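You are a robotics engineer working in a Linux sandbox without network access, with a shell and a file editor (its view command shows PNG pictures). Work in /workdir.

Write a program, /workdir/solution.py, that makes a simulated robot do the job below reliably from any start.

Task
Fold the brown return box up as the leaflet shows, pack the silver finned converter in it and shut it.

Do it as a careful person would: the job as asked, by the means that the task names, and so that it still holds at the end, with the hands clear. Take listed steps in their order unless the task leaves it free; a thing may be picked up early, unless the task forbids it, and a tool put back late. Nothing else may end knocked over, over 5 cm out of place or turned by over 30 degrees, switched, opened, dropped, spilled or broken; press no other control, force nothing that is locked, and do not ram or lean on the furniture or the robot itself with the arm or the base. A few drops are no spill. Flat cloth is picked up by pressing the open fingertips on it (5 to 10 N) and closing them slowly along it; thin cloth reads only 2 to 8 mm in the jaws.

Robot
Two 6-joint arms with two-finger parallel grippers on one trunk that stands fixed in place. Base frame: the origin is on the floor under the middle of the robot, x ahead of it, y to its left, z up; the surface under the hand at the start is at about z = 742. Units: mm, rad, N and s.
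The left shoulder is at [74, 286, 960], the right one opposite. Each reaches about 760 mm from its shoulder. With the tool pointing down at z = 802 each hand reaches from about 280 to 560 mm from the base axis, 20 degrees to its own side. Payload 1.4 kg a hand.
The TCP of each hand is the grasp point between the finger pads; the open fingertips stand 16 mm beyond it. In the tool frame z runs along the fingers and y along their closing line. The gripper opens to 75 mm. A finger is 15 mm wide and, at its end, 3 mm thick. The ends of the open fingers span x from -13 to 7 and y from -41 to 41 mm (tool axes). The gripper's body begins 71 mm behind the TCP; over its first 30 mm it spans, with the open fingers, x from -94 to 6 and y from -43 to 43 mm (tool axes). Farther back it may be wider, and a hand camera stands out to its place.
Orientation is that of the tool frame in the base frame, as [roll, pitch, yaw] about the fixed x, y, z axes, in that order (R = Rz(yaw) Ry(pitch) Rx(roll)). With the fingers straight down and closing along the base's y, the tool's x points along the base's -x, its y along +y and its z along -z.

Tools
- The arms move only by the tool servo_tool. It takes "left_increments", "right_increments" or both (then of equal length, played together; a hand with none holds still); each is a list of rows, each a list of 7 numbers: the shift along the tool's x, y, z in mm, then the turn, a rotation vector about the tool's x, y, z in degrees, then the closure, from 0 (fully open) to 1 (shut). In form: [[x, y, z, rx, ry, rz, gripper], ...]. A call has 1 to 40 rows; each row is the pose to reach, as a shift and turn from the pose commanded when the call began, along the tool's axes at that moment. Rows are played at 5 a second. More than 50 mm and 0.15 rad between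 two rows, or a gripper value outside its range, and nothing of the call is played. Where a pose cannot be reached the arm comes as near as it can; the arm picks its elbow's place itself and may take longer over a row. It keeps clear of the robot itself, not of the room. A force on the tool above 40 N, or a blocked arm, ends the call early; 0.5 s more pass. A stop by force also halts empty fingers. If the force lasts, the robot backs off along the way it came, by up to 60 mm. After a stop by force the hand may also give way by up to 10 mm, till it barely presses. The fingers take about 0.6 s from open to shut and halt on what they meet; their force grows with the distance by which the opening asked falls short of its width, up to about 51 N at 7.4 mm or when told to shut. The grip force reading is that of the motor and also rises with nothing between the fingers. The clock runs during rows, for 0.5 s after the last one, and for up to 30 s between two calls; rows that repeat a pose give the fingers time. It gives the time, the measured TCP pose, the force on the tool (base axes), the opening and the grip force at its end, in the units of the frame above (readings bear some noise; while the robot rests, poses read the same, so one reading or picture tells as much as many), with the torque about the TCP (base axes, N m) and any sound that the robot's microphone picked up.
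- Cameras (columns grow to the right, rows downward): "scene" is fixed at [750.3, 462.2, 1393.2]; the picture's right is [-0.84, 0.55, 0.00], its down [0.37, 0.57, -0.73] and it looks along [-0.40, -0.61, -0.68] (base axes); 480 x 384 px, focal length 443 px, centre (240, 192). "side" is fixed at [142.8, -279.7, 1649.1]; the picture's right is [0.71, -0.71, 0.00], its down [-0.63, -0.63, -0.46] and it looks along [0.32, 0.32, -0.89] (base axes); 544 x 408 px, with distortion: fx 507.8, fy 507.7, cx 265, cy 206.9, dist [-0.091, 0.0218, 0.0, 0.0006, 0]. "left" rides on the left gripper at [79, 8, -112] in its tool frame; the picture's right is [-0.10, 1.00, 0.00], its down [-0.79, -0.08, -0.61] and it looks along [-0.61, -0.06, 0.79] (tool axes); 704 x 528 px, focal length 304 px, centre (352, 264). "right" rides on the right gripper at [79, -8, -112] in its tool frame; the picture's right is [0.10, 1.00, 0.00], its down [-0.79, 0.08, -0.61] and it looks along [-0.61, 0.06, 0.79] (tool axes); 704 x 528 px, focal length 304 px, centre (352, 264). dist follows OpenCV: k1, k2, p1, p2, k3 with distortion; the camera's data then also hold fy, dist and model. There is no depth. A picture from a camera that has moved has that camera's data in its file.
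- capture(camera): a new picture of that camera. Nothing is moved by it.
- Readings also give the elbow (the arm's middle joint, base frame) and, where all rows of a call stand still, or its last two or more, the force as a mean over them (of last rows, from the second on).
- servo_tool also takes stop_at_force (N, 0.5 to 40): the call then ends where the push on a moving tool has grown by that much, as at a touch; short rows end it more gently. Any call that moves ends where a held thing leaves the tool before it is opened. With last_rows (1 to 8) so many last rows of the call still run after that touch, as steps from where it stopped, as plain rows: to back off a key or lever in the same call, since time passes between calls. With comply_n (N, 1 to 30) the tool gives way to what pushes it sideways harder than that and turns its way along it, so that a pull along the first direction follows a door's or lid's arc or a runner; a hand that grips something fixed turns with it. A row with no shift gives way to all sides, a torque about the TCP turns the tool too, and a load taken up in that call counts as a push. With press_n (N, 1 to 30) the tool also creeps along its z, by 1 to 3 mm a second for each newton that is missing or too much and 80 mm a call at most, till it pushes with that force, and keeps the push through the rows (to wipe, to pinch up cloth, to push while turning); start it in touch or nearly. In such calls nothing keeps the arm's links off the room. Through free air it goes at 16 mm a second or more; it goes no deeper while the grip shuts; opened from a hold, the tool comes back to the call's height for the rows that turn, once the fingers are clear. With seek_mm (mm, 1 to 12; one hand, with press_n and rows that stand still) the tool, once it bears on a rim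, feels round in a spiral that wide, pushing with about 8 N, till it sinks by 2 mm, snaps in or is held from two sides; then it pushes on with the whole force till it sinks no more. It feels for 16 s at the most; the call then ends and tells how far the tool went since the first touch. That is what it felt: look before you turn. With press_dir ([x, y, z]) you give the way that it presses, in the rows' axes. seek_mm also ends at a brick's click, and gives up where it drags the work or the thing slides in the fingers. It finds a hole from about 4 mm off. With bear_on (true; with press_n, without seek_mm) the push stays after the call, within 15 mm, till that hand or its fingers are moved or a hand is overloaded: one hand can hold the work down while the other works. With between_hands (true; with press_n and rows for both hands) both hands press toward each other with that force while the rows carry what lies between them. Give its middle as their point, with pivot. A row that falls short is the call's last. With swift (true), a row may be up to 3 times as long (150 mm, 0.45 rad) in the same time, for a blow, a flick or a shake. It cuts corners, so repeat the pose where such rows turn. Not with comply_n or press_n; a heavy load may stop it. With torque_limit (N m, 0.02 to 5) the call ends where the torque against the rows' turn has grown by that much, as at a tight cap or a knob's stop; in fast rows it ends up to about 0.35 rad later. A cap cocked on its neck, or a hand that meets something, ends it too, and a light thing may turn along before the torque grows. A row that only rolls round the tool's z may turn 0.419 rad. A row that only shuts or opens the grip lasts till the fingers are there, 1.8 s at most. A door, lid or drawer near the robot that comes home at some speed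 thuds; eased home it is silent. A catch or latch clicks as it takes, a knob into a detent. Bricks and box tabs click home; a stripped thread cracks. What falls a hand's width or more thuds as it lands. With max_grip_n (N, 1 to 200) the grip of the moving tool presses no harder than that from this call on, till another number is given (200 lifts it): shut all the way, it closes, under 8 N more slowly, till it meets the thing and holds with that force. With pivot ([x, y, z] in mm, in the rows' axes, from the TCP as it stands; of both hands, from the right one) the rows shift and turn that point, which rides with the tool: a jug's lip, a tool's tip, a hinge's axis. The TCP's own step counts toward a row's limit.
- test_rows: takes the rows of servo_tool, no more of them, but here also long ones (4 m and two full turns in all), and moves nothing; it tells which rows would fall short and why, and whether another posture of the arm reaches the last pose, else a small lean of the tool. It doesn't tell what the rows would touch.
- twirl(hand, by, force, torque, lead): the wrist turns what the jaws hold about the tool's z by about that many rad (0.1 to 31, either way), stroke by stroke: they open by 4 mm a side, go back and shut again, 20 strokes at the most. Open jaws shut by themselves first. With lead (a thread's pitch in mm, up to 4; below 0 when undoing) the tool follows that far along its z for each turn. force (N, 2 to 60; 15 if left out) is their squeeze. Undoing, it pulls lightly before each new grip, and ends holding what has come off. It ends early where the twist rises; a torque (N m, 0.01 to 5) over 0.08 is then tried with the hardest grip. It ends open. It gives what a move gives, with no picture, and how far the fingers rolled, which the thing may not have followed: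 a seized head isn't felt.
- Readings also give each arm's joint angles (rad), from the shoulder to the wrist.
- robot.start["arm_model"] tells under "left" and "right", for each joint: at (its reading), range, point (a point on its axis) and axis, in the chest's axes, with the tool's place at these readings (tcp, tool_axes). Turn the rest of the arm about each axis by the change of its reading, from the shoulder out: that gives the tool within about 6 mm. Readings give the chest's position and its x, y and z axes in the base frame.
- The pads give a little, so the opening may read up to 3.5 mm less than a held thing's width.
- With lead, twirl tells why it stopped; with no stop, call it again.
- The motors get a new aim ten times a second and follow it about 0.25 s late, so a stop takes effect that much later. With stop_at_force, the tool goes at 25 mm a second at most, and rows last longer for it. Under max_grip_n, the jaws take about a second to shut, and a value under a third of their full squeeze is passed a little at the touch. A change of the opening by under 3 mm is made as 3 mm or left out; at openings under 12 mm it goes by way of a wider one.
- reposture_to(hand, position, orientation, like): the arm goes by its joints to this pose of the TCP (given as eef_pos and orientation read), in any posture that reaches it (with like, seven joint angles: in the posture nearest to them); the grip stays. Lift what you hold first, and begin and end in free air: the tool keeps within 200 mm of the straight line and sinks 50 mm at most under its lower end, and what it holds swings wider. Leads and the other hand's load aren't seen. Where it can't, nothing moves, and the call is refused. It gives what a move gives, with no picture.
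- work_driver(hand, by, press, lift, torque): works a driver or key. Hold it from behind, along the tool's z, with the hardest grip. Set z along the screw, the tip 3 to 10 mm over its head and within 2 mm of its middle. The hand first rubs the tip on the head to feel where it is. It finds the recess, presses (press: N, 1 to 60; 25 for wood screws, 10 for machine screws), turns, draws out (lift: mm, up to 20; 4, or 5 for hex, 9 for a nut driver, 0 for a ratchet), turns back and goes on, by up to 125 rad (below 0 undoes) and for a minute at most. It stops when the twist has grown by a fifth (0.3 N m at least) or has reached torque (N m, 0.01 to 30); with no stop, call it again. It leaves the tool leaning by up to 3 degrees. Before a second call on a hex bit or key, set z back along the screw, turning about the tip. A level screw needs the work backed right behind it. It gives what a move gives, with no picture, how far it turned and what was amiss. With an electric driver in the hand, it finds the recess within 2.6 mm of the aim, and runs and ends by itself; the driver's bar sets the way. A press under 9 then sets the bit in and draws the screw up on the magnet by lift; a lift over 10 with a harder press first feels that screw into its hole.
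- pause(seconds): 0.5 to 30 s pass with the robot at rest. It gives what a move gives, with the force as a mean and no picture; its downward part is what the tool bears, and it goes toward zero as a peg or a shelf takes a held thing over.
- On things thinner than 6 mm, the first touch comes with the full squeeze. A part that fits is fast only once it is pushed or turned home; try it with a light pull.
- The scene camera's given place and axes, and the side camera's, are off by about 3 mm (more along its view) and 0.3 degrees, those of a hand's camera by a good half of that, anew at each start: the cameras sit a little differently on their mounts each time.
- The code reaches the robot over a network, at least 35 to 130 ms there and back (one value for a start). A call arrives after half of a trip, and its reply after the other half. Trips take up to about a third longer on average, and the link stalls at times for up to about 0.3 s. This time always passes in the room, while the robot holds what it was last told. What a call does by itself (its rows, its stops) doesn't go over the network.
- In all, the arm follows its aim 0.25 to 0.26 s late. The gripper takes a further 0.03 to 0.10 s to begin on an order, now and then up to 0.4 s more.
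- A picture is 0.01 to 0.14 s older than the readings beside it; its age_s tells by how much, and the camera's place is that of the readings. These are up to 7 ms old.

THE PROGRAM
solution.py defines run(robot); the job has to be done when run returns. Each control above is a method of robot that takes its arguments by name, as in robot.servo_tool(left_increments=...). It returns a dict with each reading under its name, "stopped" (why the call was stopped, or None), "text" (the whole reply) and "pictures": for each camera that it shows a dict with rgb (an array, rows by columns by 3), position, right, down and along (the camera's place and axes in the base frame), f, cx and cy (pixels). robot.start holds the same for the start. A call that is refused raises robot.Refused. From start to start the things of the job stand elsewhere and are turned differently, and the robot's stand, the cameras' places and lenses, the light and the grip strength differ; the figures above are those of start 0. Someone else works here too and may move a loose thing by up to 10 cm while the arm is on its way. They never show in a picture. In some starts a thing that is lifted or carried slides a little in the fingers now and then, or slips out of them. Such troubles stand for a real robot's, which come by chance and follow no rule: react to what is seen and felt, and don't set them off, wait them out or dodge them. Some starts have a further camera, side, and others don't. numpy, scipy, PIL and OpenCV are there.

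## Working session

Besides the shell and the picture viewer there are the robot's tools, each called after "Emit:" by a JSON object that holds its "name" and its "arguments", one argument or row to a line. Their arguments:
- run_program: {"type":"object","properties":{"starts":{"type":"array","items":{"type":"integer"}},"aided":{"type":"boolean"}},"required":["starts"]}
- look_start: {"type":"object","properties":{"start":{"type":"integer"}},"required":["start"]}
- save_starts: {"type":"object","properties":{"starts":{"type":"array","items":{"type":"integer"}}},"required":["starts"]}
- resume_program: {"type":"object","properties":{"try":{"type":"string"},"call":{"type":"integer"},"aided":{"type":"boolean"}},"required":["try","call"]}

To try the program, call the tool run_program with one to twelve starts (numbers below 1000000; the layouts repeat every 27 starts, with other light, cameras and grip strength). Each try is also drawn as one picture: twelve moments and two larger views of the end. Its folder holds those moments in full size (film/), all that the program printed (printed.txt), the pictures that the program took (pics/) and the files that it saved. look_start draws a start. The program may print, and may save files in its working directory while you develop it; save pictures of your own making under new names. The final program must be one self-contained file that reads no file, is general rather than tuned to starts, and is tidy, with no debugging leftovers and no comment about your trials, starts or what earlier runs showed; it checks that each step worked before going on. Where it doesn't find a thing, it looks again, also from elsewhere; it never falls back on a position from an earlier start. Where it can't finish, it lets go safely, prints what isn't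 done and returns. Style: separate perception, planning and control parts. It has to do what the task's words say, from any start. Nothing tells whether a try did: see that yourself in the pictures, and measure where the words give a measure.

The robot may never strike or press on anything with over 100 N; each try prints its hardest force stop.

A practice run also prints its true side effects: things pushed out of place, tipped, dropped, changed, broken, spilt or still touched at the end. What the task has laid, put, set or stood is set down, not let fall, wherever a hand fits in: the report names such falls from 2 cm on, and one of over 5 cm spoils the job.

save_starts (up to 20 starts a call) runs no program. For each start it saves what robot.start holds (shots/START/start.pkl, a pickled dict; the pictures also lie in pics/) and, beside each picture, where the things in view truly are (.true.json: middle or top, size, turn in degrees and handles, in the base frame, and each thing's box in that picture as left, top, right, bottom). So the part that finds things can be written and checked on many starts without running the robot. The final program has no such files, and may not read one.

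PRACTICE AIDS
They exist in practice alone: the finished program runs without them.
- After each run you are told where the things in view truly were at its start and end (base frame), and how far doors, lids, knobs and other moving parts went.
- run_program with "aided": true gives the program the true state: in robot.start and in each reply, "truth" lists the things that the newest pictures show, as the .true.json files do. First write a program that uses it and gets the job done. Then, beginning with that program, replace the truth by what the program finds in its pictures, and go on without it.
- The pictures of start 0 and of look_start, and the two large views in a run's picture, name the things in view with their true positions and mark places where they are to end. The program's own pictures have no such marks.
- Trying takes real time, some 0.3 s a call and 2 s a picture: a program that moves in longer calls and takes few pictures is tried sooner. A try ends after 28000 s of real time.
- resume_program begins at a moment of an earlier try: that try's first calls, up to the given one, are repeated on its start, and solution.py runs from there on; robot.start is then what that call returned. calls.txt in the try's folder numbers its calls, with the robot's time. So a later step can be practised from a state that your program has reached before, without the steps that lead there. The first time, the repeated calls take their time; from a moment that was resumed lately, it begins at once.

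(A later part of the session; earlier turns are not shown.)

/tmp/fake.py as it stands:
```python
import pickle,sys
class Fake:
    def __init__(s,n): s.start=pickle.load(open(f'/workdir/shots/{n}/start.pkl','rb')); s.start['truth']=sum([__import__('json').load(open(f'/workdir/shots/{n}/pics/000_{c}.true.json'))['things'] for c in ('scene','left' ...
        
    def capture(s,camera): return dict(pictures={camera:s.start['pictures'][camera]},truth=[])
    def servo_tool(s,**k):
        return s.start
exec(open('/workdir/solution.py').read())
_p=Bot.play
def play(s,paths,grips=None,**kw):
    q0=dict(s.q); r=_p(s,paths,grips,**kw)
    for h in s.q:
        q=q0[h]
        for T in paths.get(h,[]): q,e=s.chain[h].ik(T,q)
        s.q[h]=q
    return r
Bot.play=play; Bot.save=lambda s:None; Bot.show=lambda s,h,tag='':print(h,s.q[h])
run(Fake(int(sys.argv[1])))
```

```bash
cd /workdir; cat src/5_planning.py
```

```text
# ------------------------------------------------------------------------------------- planning

WORK_CENTRE = np.array([380.0, 80.0, 0.0])
SHELF_FRONT, SHELF_TOP = 165, 850
HAND_CORNERS = np.array([(x, s * y, z) for s in (1, -1) for x, y, z in
                         [(0, 42, 0), (-94, 50, -66), (-94, 50, -107), (102, 25, -108), (102, 25, -150), (-44, 31, -200)]])


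@dataclass(frozen=True)
class Sites:
    """Places on the bench that both hands reach, each turned so that the creases to be folded suit the wrists."""

    sides: np.ndarray
    front: np.ndarray
    wings: np.ndarray
    packing: np.ndarray
    parking: np.ndarray


def choose_sites(strip):
    lengthwise = np.clip(92, strip.right + 180, strip.left - 140)
    crosswise = np.clip(50, strip.right + 155, strip.left - 190)
    x = 385 - 0.2 * max(crosswise - 60, 0)
    places = [(362, lengthwise, 0), (x, crosswise, 90), (x + 25, crosswise, 110), (x + 5, crosswise, 82),
              (min(strip.back - 62, 555), strip.right + 38, 0)]
    return Sites(*np.array(places, float))


def facing(azimuth, tilt):
    """Fingers pointing down and, by the tilt, toward the azimuth, with the camera behind them."""
    return rz(azimuth) @ ry(-tilt) @ DOWN


def spot(frame, point, rotation, opening, force=(0, 0, 0), finger=0, x=0):
    """An aim in a frame's axes, for the pad of one finger (1 or -1) or for the middle between them."""
    contact = np.array([x, finger * opening / 2, 0.0])
    return Aim(frame @ pose(rotation, point - rotation @ contact), opening, frame[:3, :3] @ force, contact)


def lengthwise(box, u, v, z, tilt, opening=0, force=(0, 0), finger=0, skew=0):
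    """An aim with the jaws closing along u and the fingers tilted toward +u; the force is along u and z."""
    rotation = rz(skew) @ ry(-tilt) @ rz(-90) @ DOWN
    return spot(box.frame, (u, v, z), rotation, opening, (force[0], 0, force[1]), finger)


def reachable(model, poses, margin=0.06):
    """How many of the poses, from the first on, the hand can go through."""
    joints = model.posture(poses[0], margin)
    for count, T in enumerate(poses):
        joints = None if joints is None else model.solve(T, joints, margin)
        if joints is None:
            return count
    return len(poses)


def clear_of_shelf(T, margin=20):
    corners = apply(T, HAND_CORNERS)
    return ((corners[:, 0] > SHELF_FRONT + margin) | (corners[:, 2] > SHELF_TOP + margin)).all()


def perch(hand, place, out=165, height=165, opening=0):
    """Where a hand waits beside a place, with its camera looking at it."""
    side = SIDE_OF[hand]
    position = (np.clip(place[0] - 10, 300, 420), place[1] + side * out, TABLE + height)
    return Aim(pose(rx(-side * 20) @ DOWN, position), opening)


def calibration_aims(model, hand, box, count=20):
    """Views of the blank from postures as unlike as may be, in an order that keeps the moves short."""
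    random, middle = np.random.default_rng(0), (box.place + WORK_CENTRE) / 2
    outline, found = apply(box.frame, at_height(EDGE_POINTS[::8], 0)), []
    for _ in range(6000):
        x, y, z, heading, tilt, lean, roll = random.uniform((-70, -100, 85, -50, -10, -25, -100), (70, 100, 170, 50, 55, 25, 100))
        T = pose(rz(heading - SIDE_OF[hand] * 50) @ ry(-tilt) @ rx(lean) @ rz(roll) @ DOWN, (middle[0] + x, middle[1] + y, TABLE + z))
        offsets = apply(T, HAND_CORNERS) - (*box.place[:2], TABLE)
        safe = (offsets[:, 2] > np.where(np.abs(offsets[:, 1]) > 170, 150, 80)).all() and offsets[:, 0].max() < 170
        local = apply(inv(T @ inv(FINGERTIPS) @ model.mount), outline)
        sideways, down = (local[:, :2] / np.maximum(local[:, 2:], 1)).T
        in_view = (np.abs(sideways) < 1.05) & (down > -0.78) & ((down < -0.2) | ((down < 0.2) & (np.abs(sideways) > 0.62)))
        if safe and in_view.mean() > 0.55 and clear_of_shelf(T, 45) and len(found) < 6 * count:
            joints = model.posture(T, 0.12)
            if joints is not None:
                found.append((joints * (2, 2, 2, 1, 1, 0.6), Aim(T, WIDE_OPEN)))
    chosen = found[:1]
    while len(chosen) < min(count, len(found)):
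        chosen.append(max(found, key=lambda view: min(norm(view[0] - other[0]) for other in chosen)))
    return [aim for _, aim in sorted(chosen, key=lambda view: view[0][5])]


def drag_strokes(models, box, goal):
    """The hand that slides the flat blank under its fingertips to the goal, and its strokes."""
    goal = box.at((*goal[:2], box.place[2] + np.clip(wrap(goal[2] - box.place[2]), -45, 45)))
    for u in (0, -30, 30):
        for hand in sorted(HANDS, key=lambda h: -SIDE_OF[h] * box.place[1]):
            heading = np.clip(-SIDE_OF[hand] * 60 + box.place[2], -80, 80) - box.place[2]
            start, end = (spot(b.frame, (u, 0, 3), facing(heading, 0), 70, (0, 0, -15)) for b in (box, goal))
            poses = [start.raised(70).pose, start.pose, end.pose]
            if reachable(models[hand], poses, 0.12) == 3 and all(map(clear_of_shelf, poses)):
                way = end.point - start.point
                pull = 6.3 * way / max(norm(way), 5)
                slide = [start.pushing(start.force + pull / 2), start.pushing(start.force + pull), end.pushing(end.force + pull)]
                return hand, press_strokes(start) + [Stroke(slide, 5, 2, 0.04), Stroke([end], 5, 2), lift_stroke(end)]
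    raise Trouble("the blank is out of reach")


def press_strokes(aim):
    return [Stroke([aim.raised(67), aim.raised(11)]), Stroke([aim.eased(), aim.eased(0.5), aim], 5)]


def lift_stroke(aim, height=70):
    return Stroke([aim.eased(0.5), aim.eased(), aim.raised(height)], 20, 0)


def hold_on_base(box, hand):
    side = SIDE_OF[hand]
    return spot(box.frame, (0, side * 42, 3), facing(-side * 82, 33), 45, (0, 0, -22), x=7)


def hold_on_lid(box, hand):
    side = SIDE_OF[hand]
    return spot(box.frame, (150, side * 72, 3), facing(-side * 70, 33), 40, (0, 0, -15), x=7)


def hold_between_ears(box, hand):
    return lengthwise(box, 34, 12, 5, -44, force=(0, -27))


def hold_on_front_wall(box, hand, force=24):
    return lengthwise(box, -35, -10, 40, 70, force=(0, -force))


def side_strokes(box, hand, firmness):
    """A finger pad prises the side's edge off the bench by friction, goes under it and sweeps it over."""
    side, width, effort = SIDE_OF[hand], 38, 3.5
    crease, upright = box.frame @ pose(rz(side * 90), (0, side * 81.5, 0)), rz(-side * 90) @ DOWN

    def pad(out, z, force=(0, 0), tilt=4):
        return spot(crease, (out, 0, z), ry(tilt) @ upright, 30, (force[0], 0, force[1]), side)

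    def prised(angle, push):
        c, s = cos_sin(angle)
        lift = min(angle / 14, 1.3) * effort
        return pad((width - 2) * c, width * s, (-push * c - lift * s, -push * s + lift * c + 1.5))

    def swept(angle, load=1.0):
        (c, s), (cd, sd) = cos_sin(angle), cos_sin(max(angle, 60))
        lift = effort * load
        push = lift / np.tan(np.clip(angle + 30, 16, 90) * DEG)
        z = max(1.5 + width * s - 1.5 * c - 8 * sd, 0.5)
        return pad(width * c + 1.5 * s - 8 * cd, z, (-push * c - lift * s, -push * s + lift * c), 30)

    return [
        Stroke([pad(48, 70), pad(47, 14)]),
        Stroke([pad(45, 1, (0, -3))], 5),
        Stroke([pad(38, 0, (-2, -3)), pad(37, 0, (-0.4 * firmness, -3)), pad(36, 0, (-0.7 * firmness, -4)), pad(35, 0, (-firmness, -4))], 3),
        Stroke([prised(angle, 0.86 * firmness) for angle in range(0, 37, 3)], 5),
        Stroke([prised(36, 0.4 * firmness), pad(36, 19), pad(48, 16)], 6, 0),
        Stroke([pad(47, 3, tilt=30), pad(42, 1, (0, -2), 30)], 6),
        Stroke([swept(12, 0.4)] + [swept(angle) for angle in (*range(12, 48, 4), *range(48, 149, 10))], 10, 2),
        Stroke([swept(125, 0), swept(100, 0), pad(10, 43, tilt=30), pad(18, 75, tilt=30)], 12, 0),
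    ]


def astride(box, name, angles, point, fingers, camera):
    """The pose of fingertips on both faces of a panel, at a point and along directions of the flat blank."""
    fingers, camera = np.array(fingers, float), np.array(camera, float)
    rotation = np.array([camera, np.cross(fingers, camera), fingers]).T
    return box.folded(angles).panels()[name] @ pose(rotation, (*point, CARD / 2))


def spring_back(angle):
    """Where a crease comes to rest after it has been folded to that angle."""
    return 0.6 * np.sign(angle) * max(abs(angle) - 13, 0)


@dataclass(frozen=True)
class Pinch:
    """Strokes that take a panel by its faces, turn it to `angle` and let it go."""

    take: list
    turn: list
    let_go: list
    angle: float


def plan_pinch(model, grasp, position, now, goal, flips=(1, -1), least_skew=0, opening=36):
    """The pinch that gets farthest toward the goal; grasp(angle, flip) is the fingertips' pose on the panel.

    The open jaws may come onto the panel askew; they turn it as they shut."""
    step, options = 5 * np.sign(goal - now), []
    for flip in flips:
        for skew in range(least_skew // 5, 11):
            angles = np.r_[np.arange(now + skew * step, goal, step), goal]
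            first = Aim(pose(grasp(angles[0], flip)[:3, :3], position), opening)
            count = reachable(model, [first.drawn_back(52).pose] + [grasp(a, flip) for a in angles]) - 1
            if count > 0:
                options.append((round(angles[count - 1] * step), -skew, flip, angles[:count], first))
                break
    if not options:
        raise Trouble("a panel is out of reach")
    _, _, flip, angles, first = max(options, key=lambda option: option[:3])
    rest = spring_back(angles[-1])
    held = [Aim(grasp(a, flip), 0) for a in angles]
    back = [Aim(grasp(a, flip), 0) for a in np.r_[np.arange(angles[-1], rest, -1.4 * step), rest]]
    loose = back[-1].opened(20)
    return Pinch([Stroke([first.drawn_back(52), first.drawn_back(2)], 15), Stroke([held[0].opened(14), held[0]], 8, 2)],
                 [Stroke(held, 8, 2)], [Stroke(back + [loose] * 3 + [loose.drawn_back(55).opened(24)], 12, 0)], angles[-1])


def ear_pinch(model, box, name, goal, wall_angle, lean=0):
    wall, side, end = PANELS[name][0], SIDE_OF[name.split()[0]], 1 if "back" in name else -1
    c, s = cos_sin(lean)

    def grasp(angle, flip, wall_angle=wall_angle):
        point = (end * (79 + lean / 4.5), side * (98.5 + lean / 4.5))
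        return astride(box, name, {wall: wall_angle, name: angle}, point, (end * s, -side * c, 0), (-end * flip * c, -flip * side * s, 0))

    now = box.angles[name]
    return plan_pinch(model, grasp, grasp(now, 1, box.angles[wall])[:3, 3], now, goal)


def wing_pinch(model, box, name):
    side, (c, s) = SIDE_OF[name.split()[0]], cos_sin(25)

    def grasp(angle, flip):
        return astride(box, name, {name: angle}, (144, side * 100), (-c, -side * s, 0), (flip * s, -flip * side * c, 0))

    now = box.angles[name]
    return plan_pinch(model, grasp, grasp(now, 1)[:3, 3], now, 160, (1,), 35 if side > 0 and now < 20 else 0, 44)


def flap_pinch(model, box):
    """The lid is lowered as the flap comes up, which spares the wrist."""
    raised = box.angles["back wall"]

    def grasp(angle, flip):
        angles = {"back wall": np.interp(angle, (0, 40, 100), (raised, raised - 2, 8)), "flap": angle}
        return astride(box, "flap", angles, (188, 40), (-1, 0, 0), (0, flip, 0))

    now = box.angles["flap"]
    return plan_pinch(model, grasp, astride(box, "flap", {}, (188, 40), (-1, 0, 0), (0, 1, 0))[:3, 3], now, 140, (1,))


def wing_squeeze_strokes(box, name):
    """Open jaws astride the lid sweep the wing down onto it and squeeze the crease; the last stroke lets go."""
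    side, lid = SIDE_OF[name.split()[0]], box.panels()["lid"]
    skew, outside, over = (0, -38, 16) if side > 0 else (15, -28, 30)

    def jaws(inward, opening, low=0, back=0, push=0, dip=5):
        rotation = ry(-dip) @ rz(skew) @ np.array([[0, 0, -1], [1, 0, 0], [0, -1, 0]])
        position = np.array([137, side * (77 - inward), low + opening / 2]) - back * rotation[:, 2]
        return Aim(lid @ pose(rotation, position), opening, -side * push * lid[:3, 1])

    return [
        Stroke([jaws(outside, 60, -26, 75), jaws(outside, 60, -26), jaws(outside, 28, -8)], 10, 2),
        Stroke([jaws(outside + 20, 28, -7), jaws(outside + 32, 24, -2, push=1.5)], 5),
        Stroke([jaws(over, 21, 1, push=2.5)], 5, 2),
        Stroke([jaws(over, 0, 5, dip=0)], 5, 5),
        Stroke([jaws(over, 22)] * 2 + [jaws(over - 10, 60, -14)] * 2 + [jaws(over - 10, 60, -14, 85)], 12),
    ]


def carry_by_side(models, box, goal):
    """The hand and the pinch on a side wall that slide the box farthest toward the goal, and where it gets to."""
    way = np.r_[goal[:2] - box.place[:2], wrap(goal[2] - box.place[2])]
    count = int(max(norm(way[:2]) / 25, abs(way[2]) / 10)) + 1
    boxes, options = [box.at(box.place + way * k / count) for k in range(count + 1)], []
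    for hand in HANDS:
        for wall, side in (("left side", 1), ("right side", -1)):
            for flip in (1, -1):
                def grasp(b, angle=78, up=0):
                    return astride(b, wall, {wall: angle}, (0, side * (99.5 + up)), (0, -side, 0), (-flip, 0, 0))

                first = Aim(pose(grasp(box)[:3, :3], grasp(box, box.angles[wall] + 3)[:3, 3]), 36)
                poses = [first.drawn_back(55).pose] + [grasp(b, up=2) for b in boxes]
                reached = min(reachable(models[hand], poses), sum(np.cumprod([clear_of_shelf(T) for T in poses]))) - 1
                if box.angles[wall] > 45 and reached > 1:
                    loose = Aim(grasp(boxes[reached - 1], 75), 20)
                    take = [Stroke([first.drawn_back(55), first.drawn_back(2)]), Stroke([Aim(grasp(box, 76), 14), Aim(grasp(box), 0)], 8, 2)]
                    slide = [Stroke([Aim(T, 0) for T in poses[1:reached + 1]], 10, 2, 0.08)]
                    let_go = [Stroke([loose] * 3 + [loose.drawn_back(55).opened(24)], 12, 0)]
                    options.append(((reached, hand, side, flip), Pinch(take, slide, let_go, 78), boxes[reached - 1]))
    if not options:
        raise Trouble("the box's sides are out of reach")
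    rank, pinch, end = max(options, key=lambda option: option[0])
    return rank[1], pinch, end


FRONT_LINE = 12


def inner_wall_frame(wall, top, inner):
    return Box(np.zeros(3)).folded({"front wall": wall, "wall top": top, "inner wall": inner}).panels()["inner wall"] - shift((0, 0, TABLE)) + np.eye(4)


def front_lift_strokes(box, firmness):
    """A finger pad prises the three front panels off the bench by friction on their edge and lifts them."""
    def pad(u, z, force=(0, 0)):
        return lengthwise(box, u, FRONT_LINE, z, 6, 40, force, -1)

    def lifted(t):
        inner = min(12, 0.3 * t)
        u, _, z = apply(inner_wall_frame(0.4 * t, 0.6 * t - inner, inner), (-129, 0, 0))
        return pad(u + 2, z, (np.interp(z, (15, 50), (firmness, 5)), np.interp(z, (0, 10, 30), (1, 2, 1.5))))

    return [
        Stroke([pad(-139, 70), pad(-138, 14)]),
        Stroke([pad(-136, 1, (0, -3))], 5),
        Stroke([pad(-129, 0, (2, -3)), pad(-128, 0, (0.4 * firmness, -3)), pad(-127, 0, (0.7 * firmness, -4)), pad(-127, 0, (firmness, -4))], 3),
        Stroke([lifted(t) for t in range(0, 25, 2)], 5),
        Stroke([lifted(t) for t in range(26, 61, 3)], 5),
        Stroke([pad(-95, 54, (3.5, 1)), pad(-60, 62, (3, 0))], 5),
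        Stroke([pad(-95, 52), pad(-125, 52), pad(-155, 50), pad(-160, 100)], 8, 0),
    ]


def behind_inner_wall(box, wall, bend, tilt, opening, force, radius):
    """The nearer finger's back on the inner wall, which is bent by `bend` from the front wall."""
    top = np.interp(bend, (0, 20, 70, 150, 180), (0, 10, 58, 72, 90))
    frame = inner_wall_frame(wall, top, bend - top)
    u, _, z = apply(frame, (-94 - radius, 0, 0)) - np.interp(wall + bend, (120, 200), (3, 0)) * (ry(-tilt) @ (1, 0, 0))
    return lengthwise(box, u, FRONT_LINE, z, tilt, opening, force * frame[(0, 2), 2], 1)


def front_bend_strokes(box):
    """Stand the front wall against the ears and crease its top, then let it spring back."""
    def finger(u, z, force=(0, 0)):
        return lengthwise(box, u, FRONT_LINE, z, 32, 34, force, 1)

    def under(radius, angle, force=(0, 0)):
        c, s = cos_sin(angle)
        return finger(-49 - radius * c, max(radius * s, 4), force)

    def behind(*values):
        return behind_inner_wall(box, *values, 25)

    wall = min(box.angles["front wall"], 50)
    bends = ((15, 32, 34, 4), (35, 32, 36, 5.5), (55, 32, 38, 6), (72, 30, 39, 7), (85, 30, 39, 8))
    return [
        Stroke([finger(-155, 90), under(108, wall - 12), under(91, wall - 14), under(76, wall - 8),
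                under(68, wall + 1, (2, 1)), under(66, max(wall + 5, 47), (2.5, 1))], 8),
        Stroke([behind(angle, 10, 32, 34, 2.6) for angle in range(62, 87, 6)], 6),
        Stroke([behind(92, *bend) for bend in bends], within=2, tries=2),
        Stroke([behind(90, 60, 32, 40, 2), behind(75, 45, 32, 40, 0), finger(-60, 68), finger(-100, 66), finger(-110, 100)], 8),
    ]


def front_roll_strokes(box):
    """Roll the inner wall over the ears, then draw it to the front wall between the jaws."""
    def behind(*values):
        return behind_inner_wall(box, *values, 28)

    def jaws(u, z, opening, up):
        return lengthwise(box, u, FRONT_LINE, z, 0, opening, (0, up), -1)

    rising = [behind(wall, bend, 32, 42, force) for wall, bend, force in ((40, 40, 0), (46, 44, 0), (58, 52, 1), (70, 60, 2))]
    rolls = ((80, 68, 32, 42, 3), (85, 76, 32, 42, 4), (87, 90, 28, 42, 7), (88, 104, 20, 40, 8), (88, 120, 10, 36, 8))
    return [
        Stroke([rising[0].moved(box.frame[:3, :3] @ (-20, 0, 40))] + rising, 6),
        Stroke([behind(*roll) for roll in rolls], within=2, tries=2),
        Stroke([jaws(-51.5, 8, 29, -5)], 4),
        Stroke([jaws(-51, 7, 20, -2), jaws(-51, 9, 14, 1)], 1),
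    ]


def on_front_wall(box, z, opening, up=0, v=0):
    """Jaws astride the doubled front wall."""
    return lengthwise(box, -45.7, v, z, 0, opening, (0, up))


def tab_strokes(box, grip):
    """Take the doubled wall high up with a light grip and push the inner wall's tabs down into their slots."""
    def jaws(z, opening, up):
        return on_front_wall(box, z, opening, up, FRONT_LINE)

    push = min(grip, 28)
    return [Stroke([jaws(8, 15, 3), jaws(19, 15, 3)], 3, grip=FULL_GRIP), Stroke([jaws(18, 0, 0)], 2, 5, grip=grip),
            Stroke([jaws(17, 0, -grip / 2), jaws(14, 0, -push), jaws(6, 0, -push)], 2, 2)]


def pitched(box, aim, angle):
    """The aim of the hand on the front wall that tips the box up on that wall's foot."""
    foot = box.frame @ shift((-50.5, 0, 0))
    return Aim(foot @ pose(ry(-angle)) @ inv(foot) @ aim.pose, aim.opening)


def lid_raise_strokes(box):
    """Shut fingers go under the lid while the box is tipped, and then swing the back wall up with it."""
    def under(radius, angle, force=0):
        c, s = cos_sin(angle)
        return lengthwise(box, 49 + radius * c, 0, 1.5 + radius * s, -np.interp(angle, (20, 70), (56, 45)), 0, (-force * s, force * c))

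    reach = [Stroke([lengthwise(box, 235, 0, 90, -56), lengthwise(box, 232, 0, 18, -56)]),
             Stroke([under(135, 6), under(132, 14, 1), under(130, 20, 1)], 8)]
    swing = [Stroke([under(np.interp(angle, (20, 60), (130, 115)), angle, 1.4) for angle in range(25, 81, 5)], 10),
             Stroke([under(115, angle, 1.6) for angle in (85, 90, 95, 100)], 10, 2),
             Stroke([under(115, angle) for angle in range(90, 29, -10)] + [lengthwise(box, 215, 0, 60, -50), lengthwise(box, 215, 0, 150, -45)], 15)]
    return reach, swing


def on_lid(box, wall, lid, force, radius=56, tilt=45):
    """Shut fingers on the lid's outer face."""
    frame = inv(box.frame) @ box.folded({"back wall": wall, "lid": lid}).panels()["lid"]
    u, _, z = apply(frame, (87 + radius, 0, -2))
    return lengthwise(box, u, 10, z, -tilt, 0, force * frame[(0, 2), 2], skew=np.interp(wall + lid, (40, 100), (25, 10)))


def lid_over_strokes(box):
    """Stand the back wall up and bring the lid half way over, so that its wings enter the box."""
    return [
        Stroke([lengthwise(box, u, 10, z, -56, skew=25) for u, z in ((195, 85), (185, 20), (155, 18))], 12),
        Stroke([on_lid(box, wall, 0, 1.5, np.interp(wall, (20, 70), (68, 58)), np.interp(wall, (20, 70), (56, 45))) for wall in range(15, 91, 5)], 10),
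        Stroke([on_lid(box, 90, lid, np.interp(lid, (0, 12), (1.8, 3))) for lid in range(0, 46, 5)], 6),
    ]


def tuck_strokes(box):
    """Strokes for each hand in turn: the left lowers the lid while the right guides the flap behind the front wall."""
    def tip(u, z, tilt, force=0):
        return lengthwise(box, u, 0, z, tilt, 0, (force, 0))

    flush = lengthwise(box, -31, -10, 41, 72, force=(0, -8))
    return [
        ("right", Stroke([tip(-45, 55, 68), tip(-80, 55, 50), tip(-80, 52, 15)], 10)),
        ("left", Stroke([on_lid(box, 90, lid, 3) for lid in (55, 63)], within=1.5)),
        ("right", Stroke([tip(-62, 49, 15)], within=2, tries=2)),
        ("right", Stroke([tip(-48, 46, 15, 1.5), tip(-36, 44, 22, 3)], within=1.5)),
        ("left", Stroke([on_lid(box, 90, lid, 3.5) for lid in (70, 77)], within=1.5)),
        ("right", Stroke([tip(-60, 60, 30), tip(-100, 90, 35)], 8)),
        ("right", Stroke([flush.raised(34), flush.raised(17)])),
        ("right", Stroke([flush.eased(), flush.eased(0.6), flush], 4, 2)),
        ("left", Stroke([on_lid(box, 90, 90, 0).raised(height) for height in (18, 70)], 5)),
        ("right", Stroke([flush.eased(), flush.raised(14), flush.raised(50)], 3)),
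    ]


def converter_route(start, goal, floor, crossing):
    """Frames of the converter on its way: `crossing` above the bench by way of the open strip, and down onto the floor."""
    yaw = goal[2]
    low = [(*start, 0), (*start, 10)] + [(*place, 10) for place in crossing] + [(*goal[:2], yaw, 10)]
    return low
```

```bash
cd /workdir; cat dev/e19.py dev/e20.py
```

```text
START, FROM = 1, ('054_start1', 'raise_lid')
def swing(g, h, s, e, goal, th=80):
    wall = HAND[s] + ' side'; name = HAND[s] + (' front ear' if e < 0 else ' back ear'); th0 = angle(g, wall, 68); now = angle(g, name, 0)
    def at(a, th, opening, up=0, flip=1):
        return in_panel(g.B, name, {wall: th, name: a}, (e * 79, s * (81.5 + 17 + up)), (0, -s, 0), (-e * flip, 0, 0), opening)
    first = lambda a, flip, up: Aim(pose(at(a, th, 0, 0, flip).T[:3, :3], at(now, th0, 0, up).T[:3, 3]), 36)
    d = 5 * np.sign(goal - now); runs = []
    for flip in (1, -1):
        for skew in range(0, 10):
            A = np.arange(now + skew * d, goal + d / 2, d); n = reach(g, h, [first(A[0], flip, 55)] + [at(a, th, 0, 0, flip) for a in A]) - 1
            if n > 0: runs.append((n + skew, -skew, flip, A[:n])); break
    _, _, flip, A = max(runs, key=lambda r: r[:3]); print('swing', name, flip, A[0], A[-1])
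    g.move(h, [first(A[0], flip, 55), first(A[0], flip, 2)], hold=1); g.show(h, 'down', g.B)
    g.move(h, [at(A[0], th - 2, 14, 0, flip), at(A[0], th, 0, 0, flip)], 8, 2); g.show(h, 'pinch %.1f' % g.last[h + '_opening'], g.B)
    g.move(h, [at(a, th, 0, 0, flip) for a in A], 8, 2); g.show(h, 'turned', g.B)
    rest = 0.62 * A[-1] - d
    g.move(h, [at(a, th, 0, 0, flip) for a in np.arange(A[-1], rest, -1.4 * d)] + [at(rest, th - 4, 20, 0, flip)] * 3 + [at(rest, th - 4, 24, 55, flip)], 12); g.show(h, 'off', g.B)
def ears(g):
    g.move('right', park(g, -1)); unhold(g, 1)
    for s in (-1, 1):
        hold(g, -s, 150, -s * 72, 15, az=70, tilt=40, opening=40); swing(g, HAND[s], s, -1, 160); swing(g, HAND[s], s, 1, -130, 88); g.move(HAND[s], park(g, s)); unhold(g, -s)
def props(g):
    press(g, 'right', -105, 0, 15, 0, 44, 50)
    for s in (1, -1): swing(g, 'left', s, 1, -130, 88)
    g.move('left', park(g, 1)); unhold(g, -1); g.snap('left'); g.snap('right')
def holder(g, force=27, u=34, v=12):
    at = lambda z, f=0: pad(g, u, z, -44, 0, 0, -f, v, 0)
    g.move('left', [at(70), at(16)], hold=1)
    g.move('left', [at(5), at(5, force / 2), at(5, force)], 5, 1); g.show('left', 'hold', g.B); locate(g)
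V = 12
def front_up(g):
    holder(g); h = 'right'; N = 12
    at = lambda u, z, fu=0, fz=0: pad(g, u, z, 6, 40, fu, fz, V)
    g.move(h, [at(-139, 70), at(-138, 14)], hold=1)
    g.move(h, at(-136, 1, 0, -3), 5, 1)
    g.move(h, [at(-129, 0, 2, -3), at(-128, 0, 0.4 * N, -3), at(-127, 0, 0.7 * N, -4), at(-127, 0, N, -4)], 3, 1); g.show(h, 'push', g.B)
    def arc(t):
        p = apply(chain(0.4 * t, 0.6 * t)['inner wall'], (-129, 0, 0)); z = p[2]
        return at(p[0] + 2, z, np.interp(z, [15, 50], [N, 5]), np.interp(z, [0, 10, 30, 50], [1, 2, 1.5, 1.5]))
    g.move(h, [arc(t) for t in np.arange(0, 24.1, 2)], 5, 1); g.show(h, 'lift', g.B)
    g.move(h, [arc(t) for t in np.arange(26, 60.1, 3)], 5, 1); g.show(h, 'lift', g.B)
    g.move(h, [at(-95, 54, 3.5, 1), at(-60, 62, 3, 0)], 5, 1); g.show(h, 'lift', g.B)
    g.move(h, [at(-95, 52), at(-125, 52), at(-155, 45)], 8); g.show(h, 'rest', g.B); g.snap(h)
def on_chain(g, w, b, tilt, opening, f, rho=25, pull=0):
    wt = np.interp(b, [0, 20, 70, 150, 180], [0, 10, 58, 72, 90])
    F = panel_frames({'front wall': w, 'wall top': wt, 'inner wall': b - wt})['inner wall']; p = apply(F, (-94 - rho, 0, 0)); n = F[:3, 2] * f + F[:3, 0] * pull; c, s_ = cs(tilt)
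    back = np.interp(w + b, [120, 200], [3, 0])
    return pad(g, p[0] - back * c, p[2] - back * s_, tilt, opening, n[0], n[2], V, 1)
def bend(g):
    h = 'right'; at = lambda *a, **k: on_chain(g, *a, **k)
    tip = lambda u, z, fu=0, fz=0: pad(g, u, z, 32, 34, fu, fz, V, 1)
    g.move(h, [tip(-150, 45), tip(-135, 30), tip(-118, 32), tip(-106, 38, 2, 1), tip(-94, 48, 2.5, 1)], 8, 1); g.show(h, 'seat', g.B)
    g.move(h, [at(w, 10, 32, 34, 2.6) for w in range(62, 87, 6)], 6, 1); g.show(h, 'up', g.B)
    for b, tilt, opening, f in ((15, 32, 34, 4), (35, 32, 36, 5.5), (55, 32, 38, 6), (72, 30, 39, 7), (85, 30, 39, 8)):
        g.follow(h, [at(92, b, tilt, opening, f)], 2, 2, tag='roll %d' % b, B=g.B)
    g.bias[h] *= 0
    g.move(h, [at(90, 60, 32, 40, 2), at(75, 45, 32, 40, 0), tip(-60, 68), tip(-95, 66)], 8, 1); g.show(h, 'rest', g.B); g.snap(h)
def roll(g):
    h = 'right'; at = lambda *a, **k: on_chain(g, *a, rho=28, **k)
    g.move(h, [at(w, b, 32, 42, f) for w, b, f in ((40, 40, 0), (46, 44, 0), (58, 52, 1), (70, 60, 2))], 6, 1); g.show(h, 'up', g.B)
    for w, b, tilt, opening, f in ((80, 68, 32, 42, 3), (85, 76, 32, 42, 4), (87, 90, 28, 42, 7), (88, 104, 20, 40, 8), (88, 120, 10, 36, 8)):
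        g.follow(h, [at(w, b, tilt, opening, f)], 2, 2, tag='roll %d' % b, B=g.B)
        if b == 104: g.snap(h)
        if not FAKE and not 70 < angle(g, 'front wall', 90) < 112: return
    g.bias[h] *= 0
    g.move(h, [pad(g, -51.5, 8, 0, 29, 0, -5, V)], 4, 1); g.show(h, 'down', g.B)
    g.move(h, [pad(g, -51, 7, 0, 20, 0, -2, V), pad(g, -51, 9, 0, 14, 0, 1, V)], 1, 1); g.show(h, 'squeeze %.1f' % g.last[h + '_opening'], g.B)
def click(g):
    h = 'right'
    def at(z, fz=0, o=0): return pad(g, -45.7, z, 0, o, 0, fz, V, 0)
    for n in (16, 24, 34, 50):
        g.move(h, [at(8, 3, 15), at(19, 3, 15)], 3, 1, options=dict(max_grip_n=200)); g.show(h, 'lift %.1f' % g.last[h + '_opening'], g.B)
        g.move(h, at(18), 2, 5, options=dict(max_grip_n=n)); g.show(h, 'grip %d %.1f' % (n, g.last[h + '_opening']), g.B)
        g.move(h, [at(17, -0.5 * n), at(14, -min(n, 28)), at(6, -min(n, 28))], 2, 2); g.show(h, 'push %.1f' % g.last[h + '_opening'], g.B)
        if 'click' in g.last['text']: break
    g.move(h, [at(10, 0, 20)] * 3 + [at(70, 0, 28)], 8, 2, options=dict(max_grip_n=200)); g.show(h, 'off', g.B); g.snap(h)
STAGES = [drag, left_side, right_side, ears, turn, front_up, bend, roll, click]

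def bar(g, force=24):
    at = lambda z, f=0: pad(g, -35, z, 70, 0, 0, -f, -10, 0)
    g.move('right', [at(80), at(48)], hold=1)
    g.move('right', [at(40), at(40, force / 2), at(40, force)], 5, 1); g.show('right', 'bar', g.B); locate(g)
def swing_in(g, h, s, now, goal=172, th=88):
    wall = HAND[s] + ' side'; name = HAND[s] + ' back ear'; now = angle(g, name, now)
    def at(a, opening, up=0, flip=1):
        c, n = cs(9)
        return in_panel(g.B, name, {wall: th, name: a}, (81, s * (81.5 + 19 + up)), (n, -s * c, 0), (-flip * c, -flip * s * n, 0), opening)
    first = lambda a, flip, up: Aim(pose(at(a, 0, 0, flip).T[:3, :3], at(now, 0, up).T[:3, 3]), 36)
    runs = []
    for flip in (1, -1):
        for skew in range(0, 10):
            A = np.arange(now + skew * 5, goal + 2.5, 5); n = reach(g, h, [first(A[0], flip, 55)] + [at(a, 0, 0, flip) for a in A]) - 1
            if n > 0: runs.append((n + skew, -skew, flip, A[:n])); break
    _, _, flip, A = max(runs, key=lambda r: r[:3]); print('swing', name, flip, A[0], A[-1])
    g.move(h, [first(A[0], flip, 55), first(A[0], flip, 2)], hold=1); g.show(h, 'down', g.B)
    g.move(h, [at(A[0], 14, 0, flip), at(A[0], 0, 0, flip)], 8, 2); g.show(h, 'pinch %.1f' % g.last[h + '_opening'], g.B)
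    g.move(h, [at(a, 0, 0, flip) for a in A], 8, 2); g.show(h, 'turned', g.B)
    rest = 0.62 * A[-1] - 5
    g.move(h, [at(a, 0, 0, flip) for a in np.arange(A[-1], rest, -7)] + [at(rest, 20, 0, flip)] * 3 + [at(rest, 24, 55, flip)], 12); g.show(h, 'off', g.B)
    return A[-1], rest
def back_ears(g):
    g.move('left', ease(g, 'left') + [rise(g, 'left', 80)]); bar(g)
    for s in (1, -1):
        top, rest = swing_in(g, 'left', s, -55)
        if top < 155: swing_in(g, 'left', s, rest)
    g.move('left', park(g, 1)); g.snap('left')

def pitched(g, p): return g.B @ shift([-50.5, 0, 0]) @ pose(ry(-p), [0, 0, 0]) @ shift([50.5, 0, 0]) @ inv(g.B)
def clamp(g):
    h = 'right'; at = lambda z, o, f=0: pad(g, -45.7, z, 0, o, 0, -f, 0, 0)
    g.move(h, ease(g, h) + [rise(g, h, 40)], 10, 1); locate(g)
    g.move(h, [at(85, 36), at(52, 36)], hold=1); g.move(h, at(14, 36), 10, 1)
    g.move(h, at(14, 0), 10, 6, options=dict(max_grip_n=30)); g.show(h, 'clamp %.1f' % g.last[h + '_opening'], g.B); locate(g)
def raise_lid(g):
    clamp(g); H = g.now['right']; h = 'left'
    g.move('right', Aim(pitched(g, 10) @ H.T, 0), 5, 1, turn=0.04); g.show('right', 'pitched', g.B)
    def at(r, e, f=0):
        c, n = cs(e); return pad(g, 49 + r * c, 1.5 + r * n, -np.interp(e, [20, 70], [56, 45]), 0, -f * n, f * c, 0, 0)
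    g.move(h, [pad(g, 235, 90, -56, 0, 0, 0, 0, 0), pad(g, 232, 18, -56, 0, 0, 0, 0, 0)], hold=1)
    g.move(h, [at(135, 6), at(132, 14, 1), at(130, 20, 1)], 8, 1); g.show(h, 'under', g.B)
    g.move('right', Aim(H.T, 0, (0, 0, -8)), 5, 1, turn=0.04); g.show('right', 'level', g.B)
    g.move(h, [at(np.interp(e, [20, 60], [130, 115]), e, 1.4) for e in range(25, 81, 5)], 10, 1); g.show(h, 'up', g.B)
    g.move(h, [at(115, e, 1.6) for e in (85, 90, 95, 100)], 10, 2); g.show(h, 'top', g.B)
    g.move(h, [at(115, e) for e in range(90, 29, -10)] + [pad(g, 215, 60, -50, 0, 0, 0, 0, 0), pad(g, 215, 150, -45, 0, 0, 0, 0, 0)], 15, 1); g.show(h, 'off', g.B); g.snap('left'); g.snap('scene')
STAGES += [back_ears, raise_lid]

def lid_angles(g, bw=43, l=1): return {'back wall': angle(g, 'back wall', bw), 'lid': angle(g, 'lid', l)}

def wing(g, s, now, goal, leans, flips, least=0):
    h = 'left'; name = HAND[s] + ' lid wing'; L = lid_angles(g); now = angle(g, name, now)
    def at(a, lean, flip, opening, up=0):
        c, n = cs(lean)
        return in_panel(g.B, name, {**L, name: a}, (144 + up * c, s * (100 + up * n)), (-c, -s * n, 0), (flip * n, -flip * s * c, 0), opening)
    def first(a, lean, flip, up):
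        T = at(a, lean, flip, 0).T; return Aim(pose(T[:3, :3], at(now, lean, flip, 0).T[:3, 3] - T[:3, 2] * up), 44)
    runs = []
    for lean in leans:
        for flip in flips:
            for skew in range(least, 51, 5):
                A = np.arange(now + skew, goal + 2.5, 5); n = reach2(g, h, [first(A[0], lean, flip, 50)] + [at(a, lean, flip, 0) for a in A]) - 1
                if n > 0: runs.append((min(A[n - 1], 165 if flip > 0 else 125), lean, -skew, flip, A[:n])); break
    top, lean, _, flip, A = max(runs, key=lambda r: r[:4]); A = A[A <= top]; print('wing', s, 'lean', lean, 'flip', flip, A[0], A[-1])
    hop(g, h, first(A[0], lean, flip, 50)); g.move(h, [first(A[0], lean, flip, 2)], 12, 1); g.show(h, 'down', g.B)
    g.move(h, [at(A[0], lean, flip, 14), at(A[0], lean, flip, 0)], 8, 2); g.show(h, 'pinch %.1f' % g.last[h + '_opening'], g.B)
    for part in (A[A <= 135], A[(A > 135) & (A <= 150)], A[A > 150]):
        if len(part): g.move(h, [at(a, lean, flip, 0) for a in part], 8, 2); g.show(h, 'turned %d' % part[-1], g.B)
    rest = 0.6 * (min(A[-1], 160) - 13)
    g.move(h, [at(a, lean, flip, 0) for a in np.arange(A[-1], rest, -7)] + [at(rest, lean, flip, 20)] * 3 + [at(rest, lean, flip, 24, 50)], 12); g.show(h, 'off', g.B)
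    return A[-1], rest
def shift_box(g, goal):
    h = 'right'; H = g.now[h]; B = box_pose([*goal[:2], np.radians(goal[2])]); T = B @ inv(g.B) @ H.T
    g.move(h, [Aim(shift([0, 0, 4]) @ H.T, 0), Aim(shift([0, 0, 4]) @ T, 0), Aim(T, 0, (0, 0, -10))], 10, 2, turn=0.06); g.B = B; locate(g); g.show(h, 'moved', g.B)
def wings(g):
    shift_box(g, (445, -10, 118))
    wing(g, 1, 0, 165, (25,), (1,), 35); wing(g, -1, 0, 165, (25,), (1,))
    hop(g, 'left', pad(g, 215, 150, -45, 75, 0, 0, 0, 0)); g.snap('left')
STAGES += [wings]
START, FROM = 1, ('058_start1', 'pack')
def unclamp(g):
    at = lambda z, o: pad(g, -45.7, z, 0, o, 0, 0, 0, 0)
    g.move('right', [at(14, 0)], 10, 1); g.move('right', [at(14, 30)] * 3 + [at(80, 30)], 12, 1, options=dict(max_grip_n=200)); locate(g)
def flap(g, top=140, v=40):
    unclamp(g); bar(g); h = 'left'; e0 = angle(g, 'back wall', 36)
    def at(a, opening, up=0, e=None):
        e = np.interp(a, [0, 40, 100], [e0, e0 - 2, 8]) if e is None else e
        return in_panel(g.B, 'lid flap', {'back wall': e, 'lid flap': a}, (188 + up, v), (-1, 0, 0), (0, 1, 0), opening)
    A = np.arange(0, top + 1, 5); n = reach2(g, h, [at(0, 36, 45)] + [at(a, 0) for a in A]) - 1; A = A[:n]; print('flap to', A[-1])
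    hop(g, h, at(0, 36, 45)); g.move(h, at(0, 36, 1), 12, 1); g.show(h, 'down', g.B)
    g.move(h, [at(0, 14), at(0, 0)], 8, 2); g.show(h, 'pinch %.1f' % g.last[h + '_opening'], g.B)
    for part in (A[A <= 60], A[(A > 60) & (A <= 110)], A[A > 110]):
        if len(part): g.move(h, [at(a, 0) for a in part], 8, 2); g.show(h, 'turned %d' % part[-1], g.B)
    rest = 0.6 * (A[-1] - 15)
    g.move(h, [at(a, 0) for a in np.arange(A[-1], rest, -7)] + [at(rest, 0, e=28)] + [at(rest, 20, e=28)] * 3 + [at(rest, 24, 45, e=28)], 12); g.show(h, 'off', g.B)
    hop(g, h, Aim(park(g, 1, 150).T, 75)); g.snap('left'); g.snap('scene')
def pack(g):
    h = 'right'; g.move(h, ease(g, h) + [rise(g, h, 50)], 10, 1); locate(g)
    for k in range(3):
        t = g.truth.get('silver finned converter', dict(centre=(328, -130), yaw=19)); C = box_pose([*t['centre'][:2], np.radians(t['yaw'])])
        at = lambda z, o: spot(C, (0, 0, z), DOWN, o)
        if k: g.move(h, at(70, 75), 12, 1)
        else: hop(g, h, at(70, 75))
        g.move(h, at(3, 75), 12, 1); g.show(h, 'down', C)
        g.move(h, at(3, 0), 12, 5, options=dict(max_grip_n=200)); g.show(h, 'grip %.1f %.0f' % (g.last[h + '_opening'], g.last[h + '_gripper_force']), C)
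        for z in (12, 30, 56):
            g.move(h, [at(z, 0)], 8, 1); g.show(h, 'lifted %.1f' % g.last[h + '_opening'], C); print(g.truth.get('silver finned converter', {}).get('centre'))
        if FAKE or g.last[h + '_opening'] > 40: break
    put = lambda z, o, f=0: pad(g, 1.7, z, 0, o, 0, f, 0, 0)
    g.move(h, put(58, 0, 2), 20, 1); g.follow(h, [put(52, 0, 2)], tag='over', B=g.B)
    g.move(h, [Aim(shift(g.bias[h] * [1, 1, 0]) @ put(7, 0).T, 0, (0, 0, -3))], 6, 2); g.show(h, 'set', g.B); print(g.truth.get('silver finned converter'))
    T = g.now[h].T; g.bias[h] *= 0
    g.move(h, [Aim(T, 57)] * 4 + [Aim(shift([0, 0, 70]) @ T, 57)], 10, 1); g.show(h, 'off', g.B); g.snap(h); print(g.truth.get('silver finned converter'))
def poke(g, u, z, tilt, fu=0, fz=0, v=10, skew=25): return spot(g.B, (u, v, z), rz(skew) @ ry(tilt) @ rz(-90) @ DOWN, 0, (fu, 0, fz))
def on_lid(g, bw, l, s, f, tilt=45, v=0):
    F = panel_frames({'back wall': bw, 'lid': l})['lid']; p = apply(F, (87 + s, 0, -2)); n = F[:3, 2] * f
    return poke(g, p[0], p[2], tilt, n[0], n[2], skew=np.interp(bw + l, [40, 100], [25, 10]))
def over(g):
    g.move('right', pad(g, -45, 95, 30, 0, 0, 0, -10, 0)); bar(g, 20); h = 'left'
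    hop(g, h, poke(g, 195, 85, 56)); g.move(h, [poke(g, 185, 20, 56), poke(g, 155, 18, 56)], 12, 1); g.show(h, 'under', g.B)
    g.move(h, [on_lid(g, e, 0, np.interp(e, [20, 70], [68, 58]), 1.5, np.interp(e, [20, 70], [56, 45])) for e in range(15, 91, 5)], 10, 1); g.show(h, 'up', g.B)
    g.move(h, [on_lid(g, 90, l, 56, np.interp(l, [0, 12], [1.8, 3])) for l in range(0, 46, 5)], 6, 1); g.show(h, 'over', g.B); g.snap('left'); g.snap('right')
def tuck(g):
    L, R = 'left', 'right'; tip = lambda u, z, tilt, f=0: pad(g, u, z, tilt, 0, f, 0, 0, 0)
    g.move(R, ease(g, R) + [tip(-45, 55, 68), tip(-80, 55, 50), tip(-80, 52, 15)], 10, 1); g.show(R, 'ready', g.B); locate(g)
    g.follow(L, [on_lid(g, 90, l, 56, 3) for l in (55, 63)], 1.5, 3, tag='lid', B=g.B)
    g.follow(R, [tip(-62, 49, 15)], 2, 2, tag='near', B=g.B)
    g.follow(R, [tip(-48, 46, 15, 1.5), tip(-36, 44, 22, 3)], 1.5, 3, tag='flap', B=g.B); g.snap('left'); g.snap('right')
    g.follow(L, [on_lid(g, 90, l, 56, 3.5) for l in (70, 77)], 1.5, 3, tag='lid', B=g.B); g.snap('left'); g.snap('right')
def shut(g):
    L, R = 'left', 'right'; g.bias[R] *= 0
    g.move(R, [pad(g, -60, 60, 30, 0, 0, 0, 0, 0), pad(g, -100, 90, 35, 0, 0, 0, 0, 0)], 8, 1); g.show(R, 'away', g.B)
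    g.follow(L, [on_lid(g, 90, l, 56, f) for l, f in ((84, 5), (90, 8))], 1.5, 2, tag='lid', B=g.B); g.bias[L] *= 0
    g.move(L, on_lid(g, 90, 90, 56, 12), 4, 3); g.show(L, 'pressed', g.B)
    g.move(L, ease(g, L) + [rise(g, L, 60)], 5, 1); g.show(L, 'off', g.B); g.snap('left'); g.snap('right'); g.pause(5); g.show(L, 'later', g.B)
STAGES += [flap, pack, over, tuck, shut]
```

```bash
cd /workdir; cat dev/e21.py dev/e22.py; cat dev/mk.sh; cat dev/fake.py; cat dev/clear.py
```

```text
START, FROM = 1, ('056_start1', 'wings')
def flatten(g, s):
    h = 'left'; L = lid_angles(g, 36); k = 0 if s > 0 else 15; c, n = cs(k); z = np.array([-c, -n, 0]); x = np.array([-n, c, 0])
    def at(ell, opening, low=0, back=0, f=0, dip=5):
        F = g.B @ panel_frames(L)['lid']; R = ry(-dip) @ np.array([x, np.cross(z, x), z]).T
        p = np.array([137, s * (77 - ell), low + opening / 2]) - back * R[:, 2]
        return Aim(F @ pose(R, p), opening, F[:3, 1] * -s * f)
    a, b = (-38, 16) if s > 0 else (-28, 30)
    hop(g, h, at(a, 60, -26, 75)); g.move(h, [at(a, 60, -26), at(a, 28, -8)], 10, 2); g.show(h, 'beside', g.B)
    g.move(h, [at(a + 20, 28, -7), at(a + 32, 24, -2, f=1.5)], 5, 1); g.show(h, 'sweep', g.B)
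    g.move(h, [at(b, 21, 1, f=2.5)], 5, 2); g.show(h, 'swept', g.B)
    g.move(h, [at(b, 0, 5, dip=0)], 5, 5); g.show(h, 'squeezed %.1f' % g.last[h + '_opening'], g.B); g.snap(h)
    g.move(h, [at(b, 22)] * 2 + [at(b - 10, 60, -14)] * 2 + [at(b - 10, 60, -14, 85)], 12, 1); g.show(h, 'off', g.B); locate(g)
def squeeze(g):
    shift_box(g, (390, 50, 82)); H = g.now['right']; g.move('right', Aim(H.T, 0, (0, 0, -20)), 5, 1); locate(g)
    flatten(g, 1); flatten(g, -1)
STAGES.insert(STAGES.index(flap), squeeze)
def gate(g): assert FAKE or min(angle(g, 'left lid wing', 0), angle(g, 'right lid wing', 0)) > 86
STAGES.insert(STAGES.index(flap), gate)
START, FROM = 1, ('061_start1', 'tuck')
def shut(g):
    L, R = 'left', 'right'; g.bias[R] *= 0
    g.move(R, [pad(g, -60, 60, 30, 0, 0, 0, 0, 0), pad(g, -100, 90, 35, 0, 0, 0, 0, 0)], 8, 1); g.show(R, 'away', g.B)
    at = lambda z, f=0: pad(g, -31, z, 72, 0, 0, -f, -10, 0)
    g.move(R, [at(75), at(58)], hold=1); g.move(R, [at(41), at(41, 5), at(41, 8)], 4, 2); g.show(R, 'bar', g.B)
    g.bias[L] *= 0; g.move(L, [rise(g, L, 15), rise(g, L, 70)], 5, 1); g.show(L, 'left off', g.B)
    print({k: v['now'] for k, v in g.truth.items() if k in ('lid', 'back wall', 'lid flap')})
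    for dz in (0, 4, 8, 14, 50):
        g.move(R, at(41 + dz), 3, 3); g.show(R, 'up %d' % dz, g.B)
    g.pause(20); g.show(L, 'later', g.B)
STAGES[-1] = shut
#!/bin/bash
cd /workdir; cat dev/kin.py dev/base.py dev/model.py dev/track.py dev/arm.py dev/rig.py $(for f in "$@"; do echo dev/$f.py; done) > solution.py
import sys,pickle,numpy as np
src=open('/workdir/solution.py').read(); G={}; exec(src,G); exec(open('/workdir/dev/clear.py').read(),G); G['CHECK']=G['clearance']; G['FROM']=None; G['FAKE']=True
from scipy.spatial.transform import Rotation as Rot
class R:
    class Refused(Exception): pass
    def __init__(s,n):
        s.start=pickle.load(open(f'/workdir/shots/{n}/start.pkl','rb')); s.cur={k:v for k,v in s.start.items() if k not in('truth','arm_model')}
        s.cur['text']='time_s'; s.cur['stopped']=None
        s.ch={h:G['Chain'](s.start,h) for h in('left','right')}
    def servo_tool(s,**k):
        s.cur=dict(s.cur)
        for h in('left','right'):
            rows=k.get(h+'_increments')
            if not rows: continue
            assert len(rows)<=40
            T0=G['read_pose'](s.cur,h); q=np.array(s.cur[h+'_joint angles'])[G['Chain'].JOINTS]; prev=np.eye(4)
            for r in rows:
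                D=G['pose'](Rot.from_rotvec(np.radians(r[3:6])).as_matrix(),r[:3]); T=T0@D
                d=np.linalg.inv(prev)@D; prev=D
                assert np.linalg.norm(d[:3,3])<50 and np.linalg.norm(G['rotvec'](d[:3,:3]))<0.15,('row too long',d)
                q,e=s.ch[h].ik(T,q,0)
            s.cur[h+'_eef_pos']=T[:3,3]; s.cur[h+'_orientation']=Rot.from_matrix(T[:3,:3]).as_euler('xyz'); s.cur[h+'_joint angles']=np.insert(q,2,0)
            n=len(rows); s.cur[h+'_opening']=75*(1-rows[-1][6])
        s.cur['time_s']+=n*.2+.5
        return s.cur
    def pause(s,seconds): return s.cur
    def capture(s,camera): return dict(pictures=s.start['pictures'])
import os; os.chdir('/tmp')
G['run'](R(int(sys.argv[1])))

# offline clearance model
from scipy.spatial import cKDTree
def _box(x, y, d, step=6):
    g = [np.linspace(a, b, max(2, int(abs(b - a) / step) + 1)) for a, b in (x, y, d)]
    P = np.stack(np.meshgrid(*g, indexing='ij'), -1).reshape(-1, 3)
    on = sum((P[:, i] == g[i][0]) | (P[:, i] == g[i][-1]) for i in range(3)) > 0
    return P[on] * [1, 1, -1]
_F = []
for d in np.r_[0:30:3, 30:82:6]:
    x0 = np.interp(d, [0, 20, 40, 58, 66], [-6, -20, -40, -65, -94]); t = np.interp(d, [0, 20, 40, 60], [3, 6, 13, 27])
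    for x in np.linspace(x0, 7, int((7 - x0) / 5) + 2):
        _F += [(x, 0, -d), (x, t, -d)]
_F = np.array(_F)
_BODY = np.vstack([_box((-90, 6), (-48, 48), (82, 107), 8), _box((60, 102), (-24, 24), (108, 150), 8), _box((-14, 66), (-4, 4), (129, 137), 8)] +
                  [[(-44 + 31 * np.cos(a), 31 * np.sin(a), -d) for a in np.arange(0, 6.28, .4)] for d in range(107, 200, 10)])
def hand_points(opening):
    f = _F + [0, opening / 2, 0]
    return np.vstack([f, f * [1, -1, 1], _BODY])
def arm_points(m, q):
    _, P, _ = m.chain.frames(q + m.x[:6]); P = P + m.x[6:9]
    seg = lambda a, b: [a + (b - a) * t for t in np.linspace(0, 1, 8)]
    return np.array(seg(P[2], P[3]) + seg(P[3], P[4]) + seg(P[4], P[5]))
def panel_gap(P, B, angles, skip=()):
    best = (1e9, '')
    for name, F in panel_frames(angles).items():
        if name in skip: continue
        L = apply(inv(B @ F), P); poly = np.array(PANELS[name][3]); lo, hi = np.r_[poly.min(0), 0], np.r_[poly.max(0), 3]
        d = np.linalg.norm(np.maximum(np.maximum(lo - L, L - hi), 0), axis=1).min()
        best = min(best, (d, name))
    return best
STAND = (200, -200)
def scenery_gap(P):
    L = P - [*STAND, 740]
    boxes = [((305, 525, 0), (420, 660, 78)), ((150, -112, 0), (270, -8, 26)), ((45, -115, 0), (115, -45, 27)), ((140, -230, 0), (270, -120, 80)), ((455, -400, 0), (700, 900, 300))]
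    return min(np.linalg.norm(np.maximum(np.maximum(np.array(lo) - L, L - hi), 0), axis=1).min() for lo, hi in boxes)
def clearance(rig, Q):
    n = len(next(iter(Q.values()))); worst = dict(hands=1e9, shelf=1e9, table=1e9, joint=1e9, scenery=1e9)
    for k in range(n):
        H, A = {}, {}
        for h in HANDS:
            q, a = (Q[h][k][0], Q[h][k][2]) if h in Q else (rig.qd[h], rig.now[h])
            L = hand_points(a.opening); H[h] = apply(rig.model[h].tip(q), L); A[h] = arm_points(rig.model[h], q)
            worst['table'] = min(worst['table'], H[h][L[:, 2] < -30, 2].min() - 740)
            S = H[h]; worst['shelf'] = min(worst['shelf'], np.hypot(np.maximum(S[:, 0] - 165, 0), np.maximum(S[:, 2] - 855, 0)).min())
            worst['scenery'] = min(worst['scenery'], scenery_gap(S))
            if h in Q:
                c = rig.model[h].chain; worst['joint'] = min(worst['joint'], np.degrees(np.minimum(Q[h][k][1] - c.lo, c.hi - Q[h][k][1]).min()))
        tl, tr = cKDTree(H['left']), cKDTree(H['right'])
        d = min(tl.query(H['right'])[0].min(), tl.query(A['right'])[0].min() - 40, tr.query(A['left'])[0].min() - 40, cKDTree(A['left']).query(A['right'])[0].min() - 70)
        worst['hands'] = min(worst['hands'], d)
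    bad = {k: round(v) for k, v in worst.items() if v < dict(hands=15, shelf=15, table=8, joint=3, scenery=15)[k]}
    if bad: print('   !! call', rig.calls + 1, bad)
```

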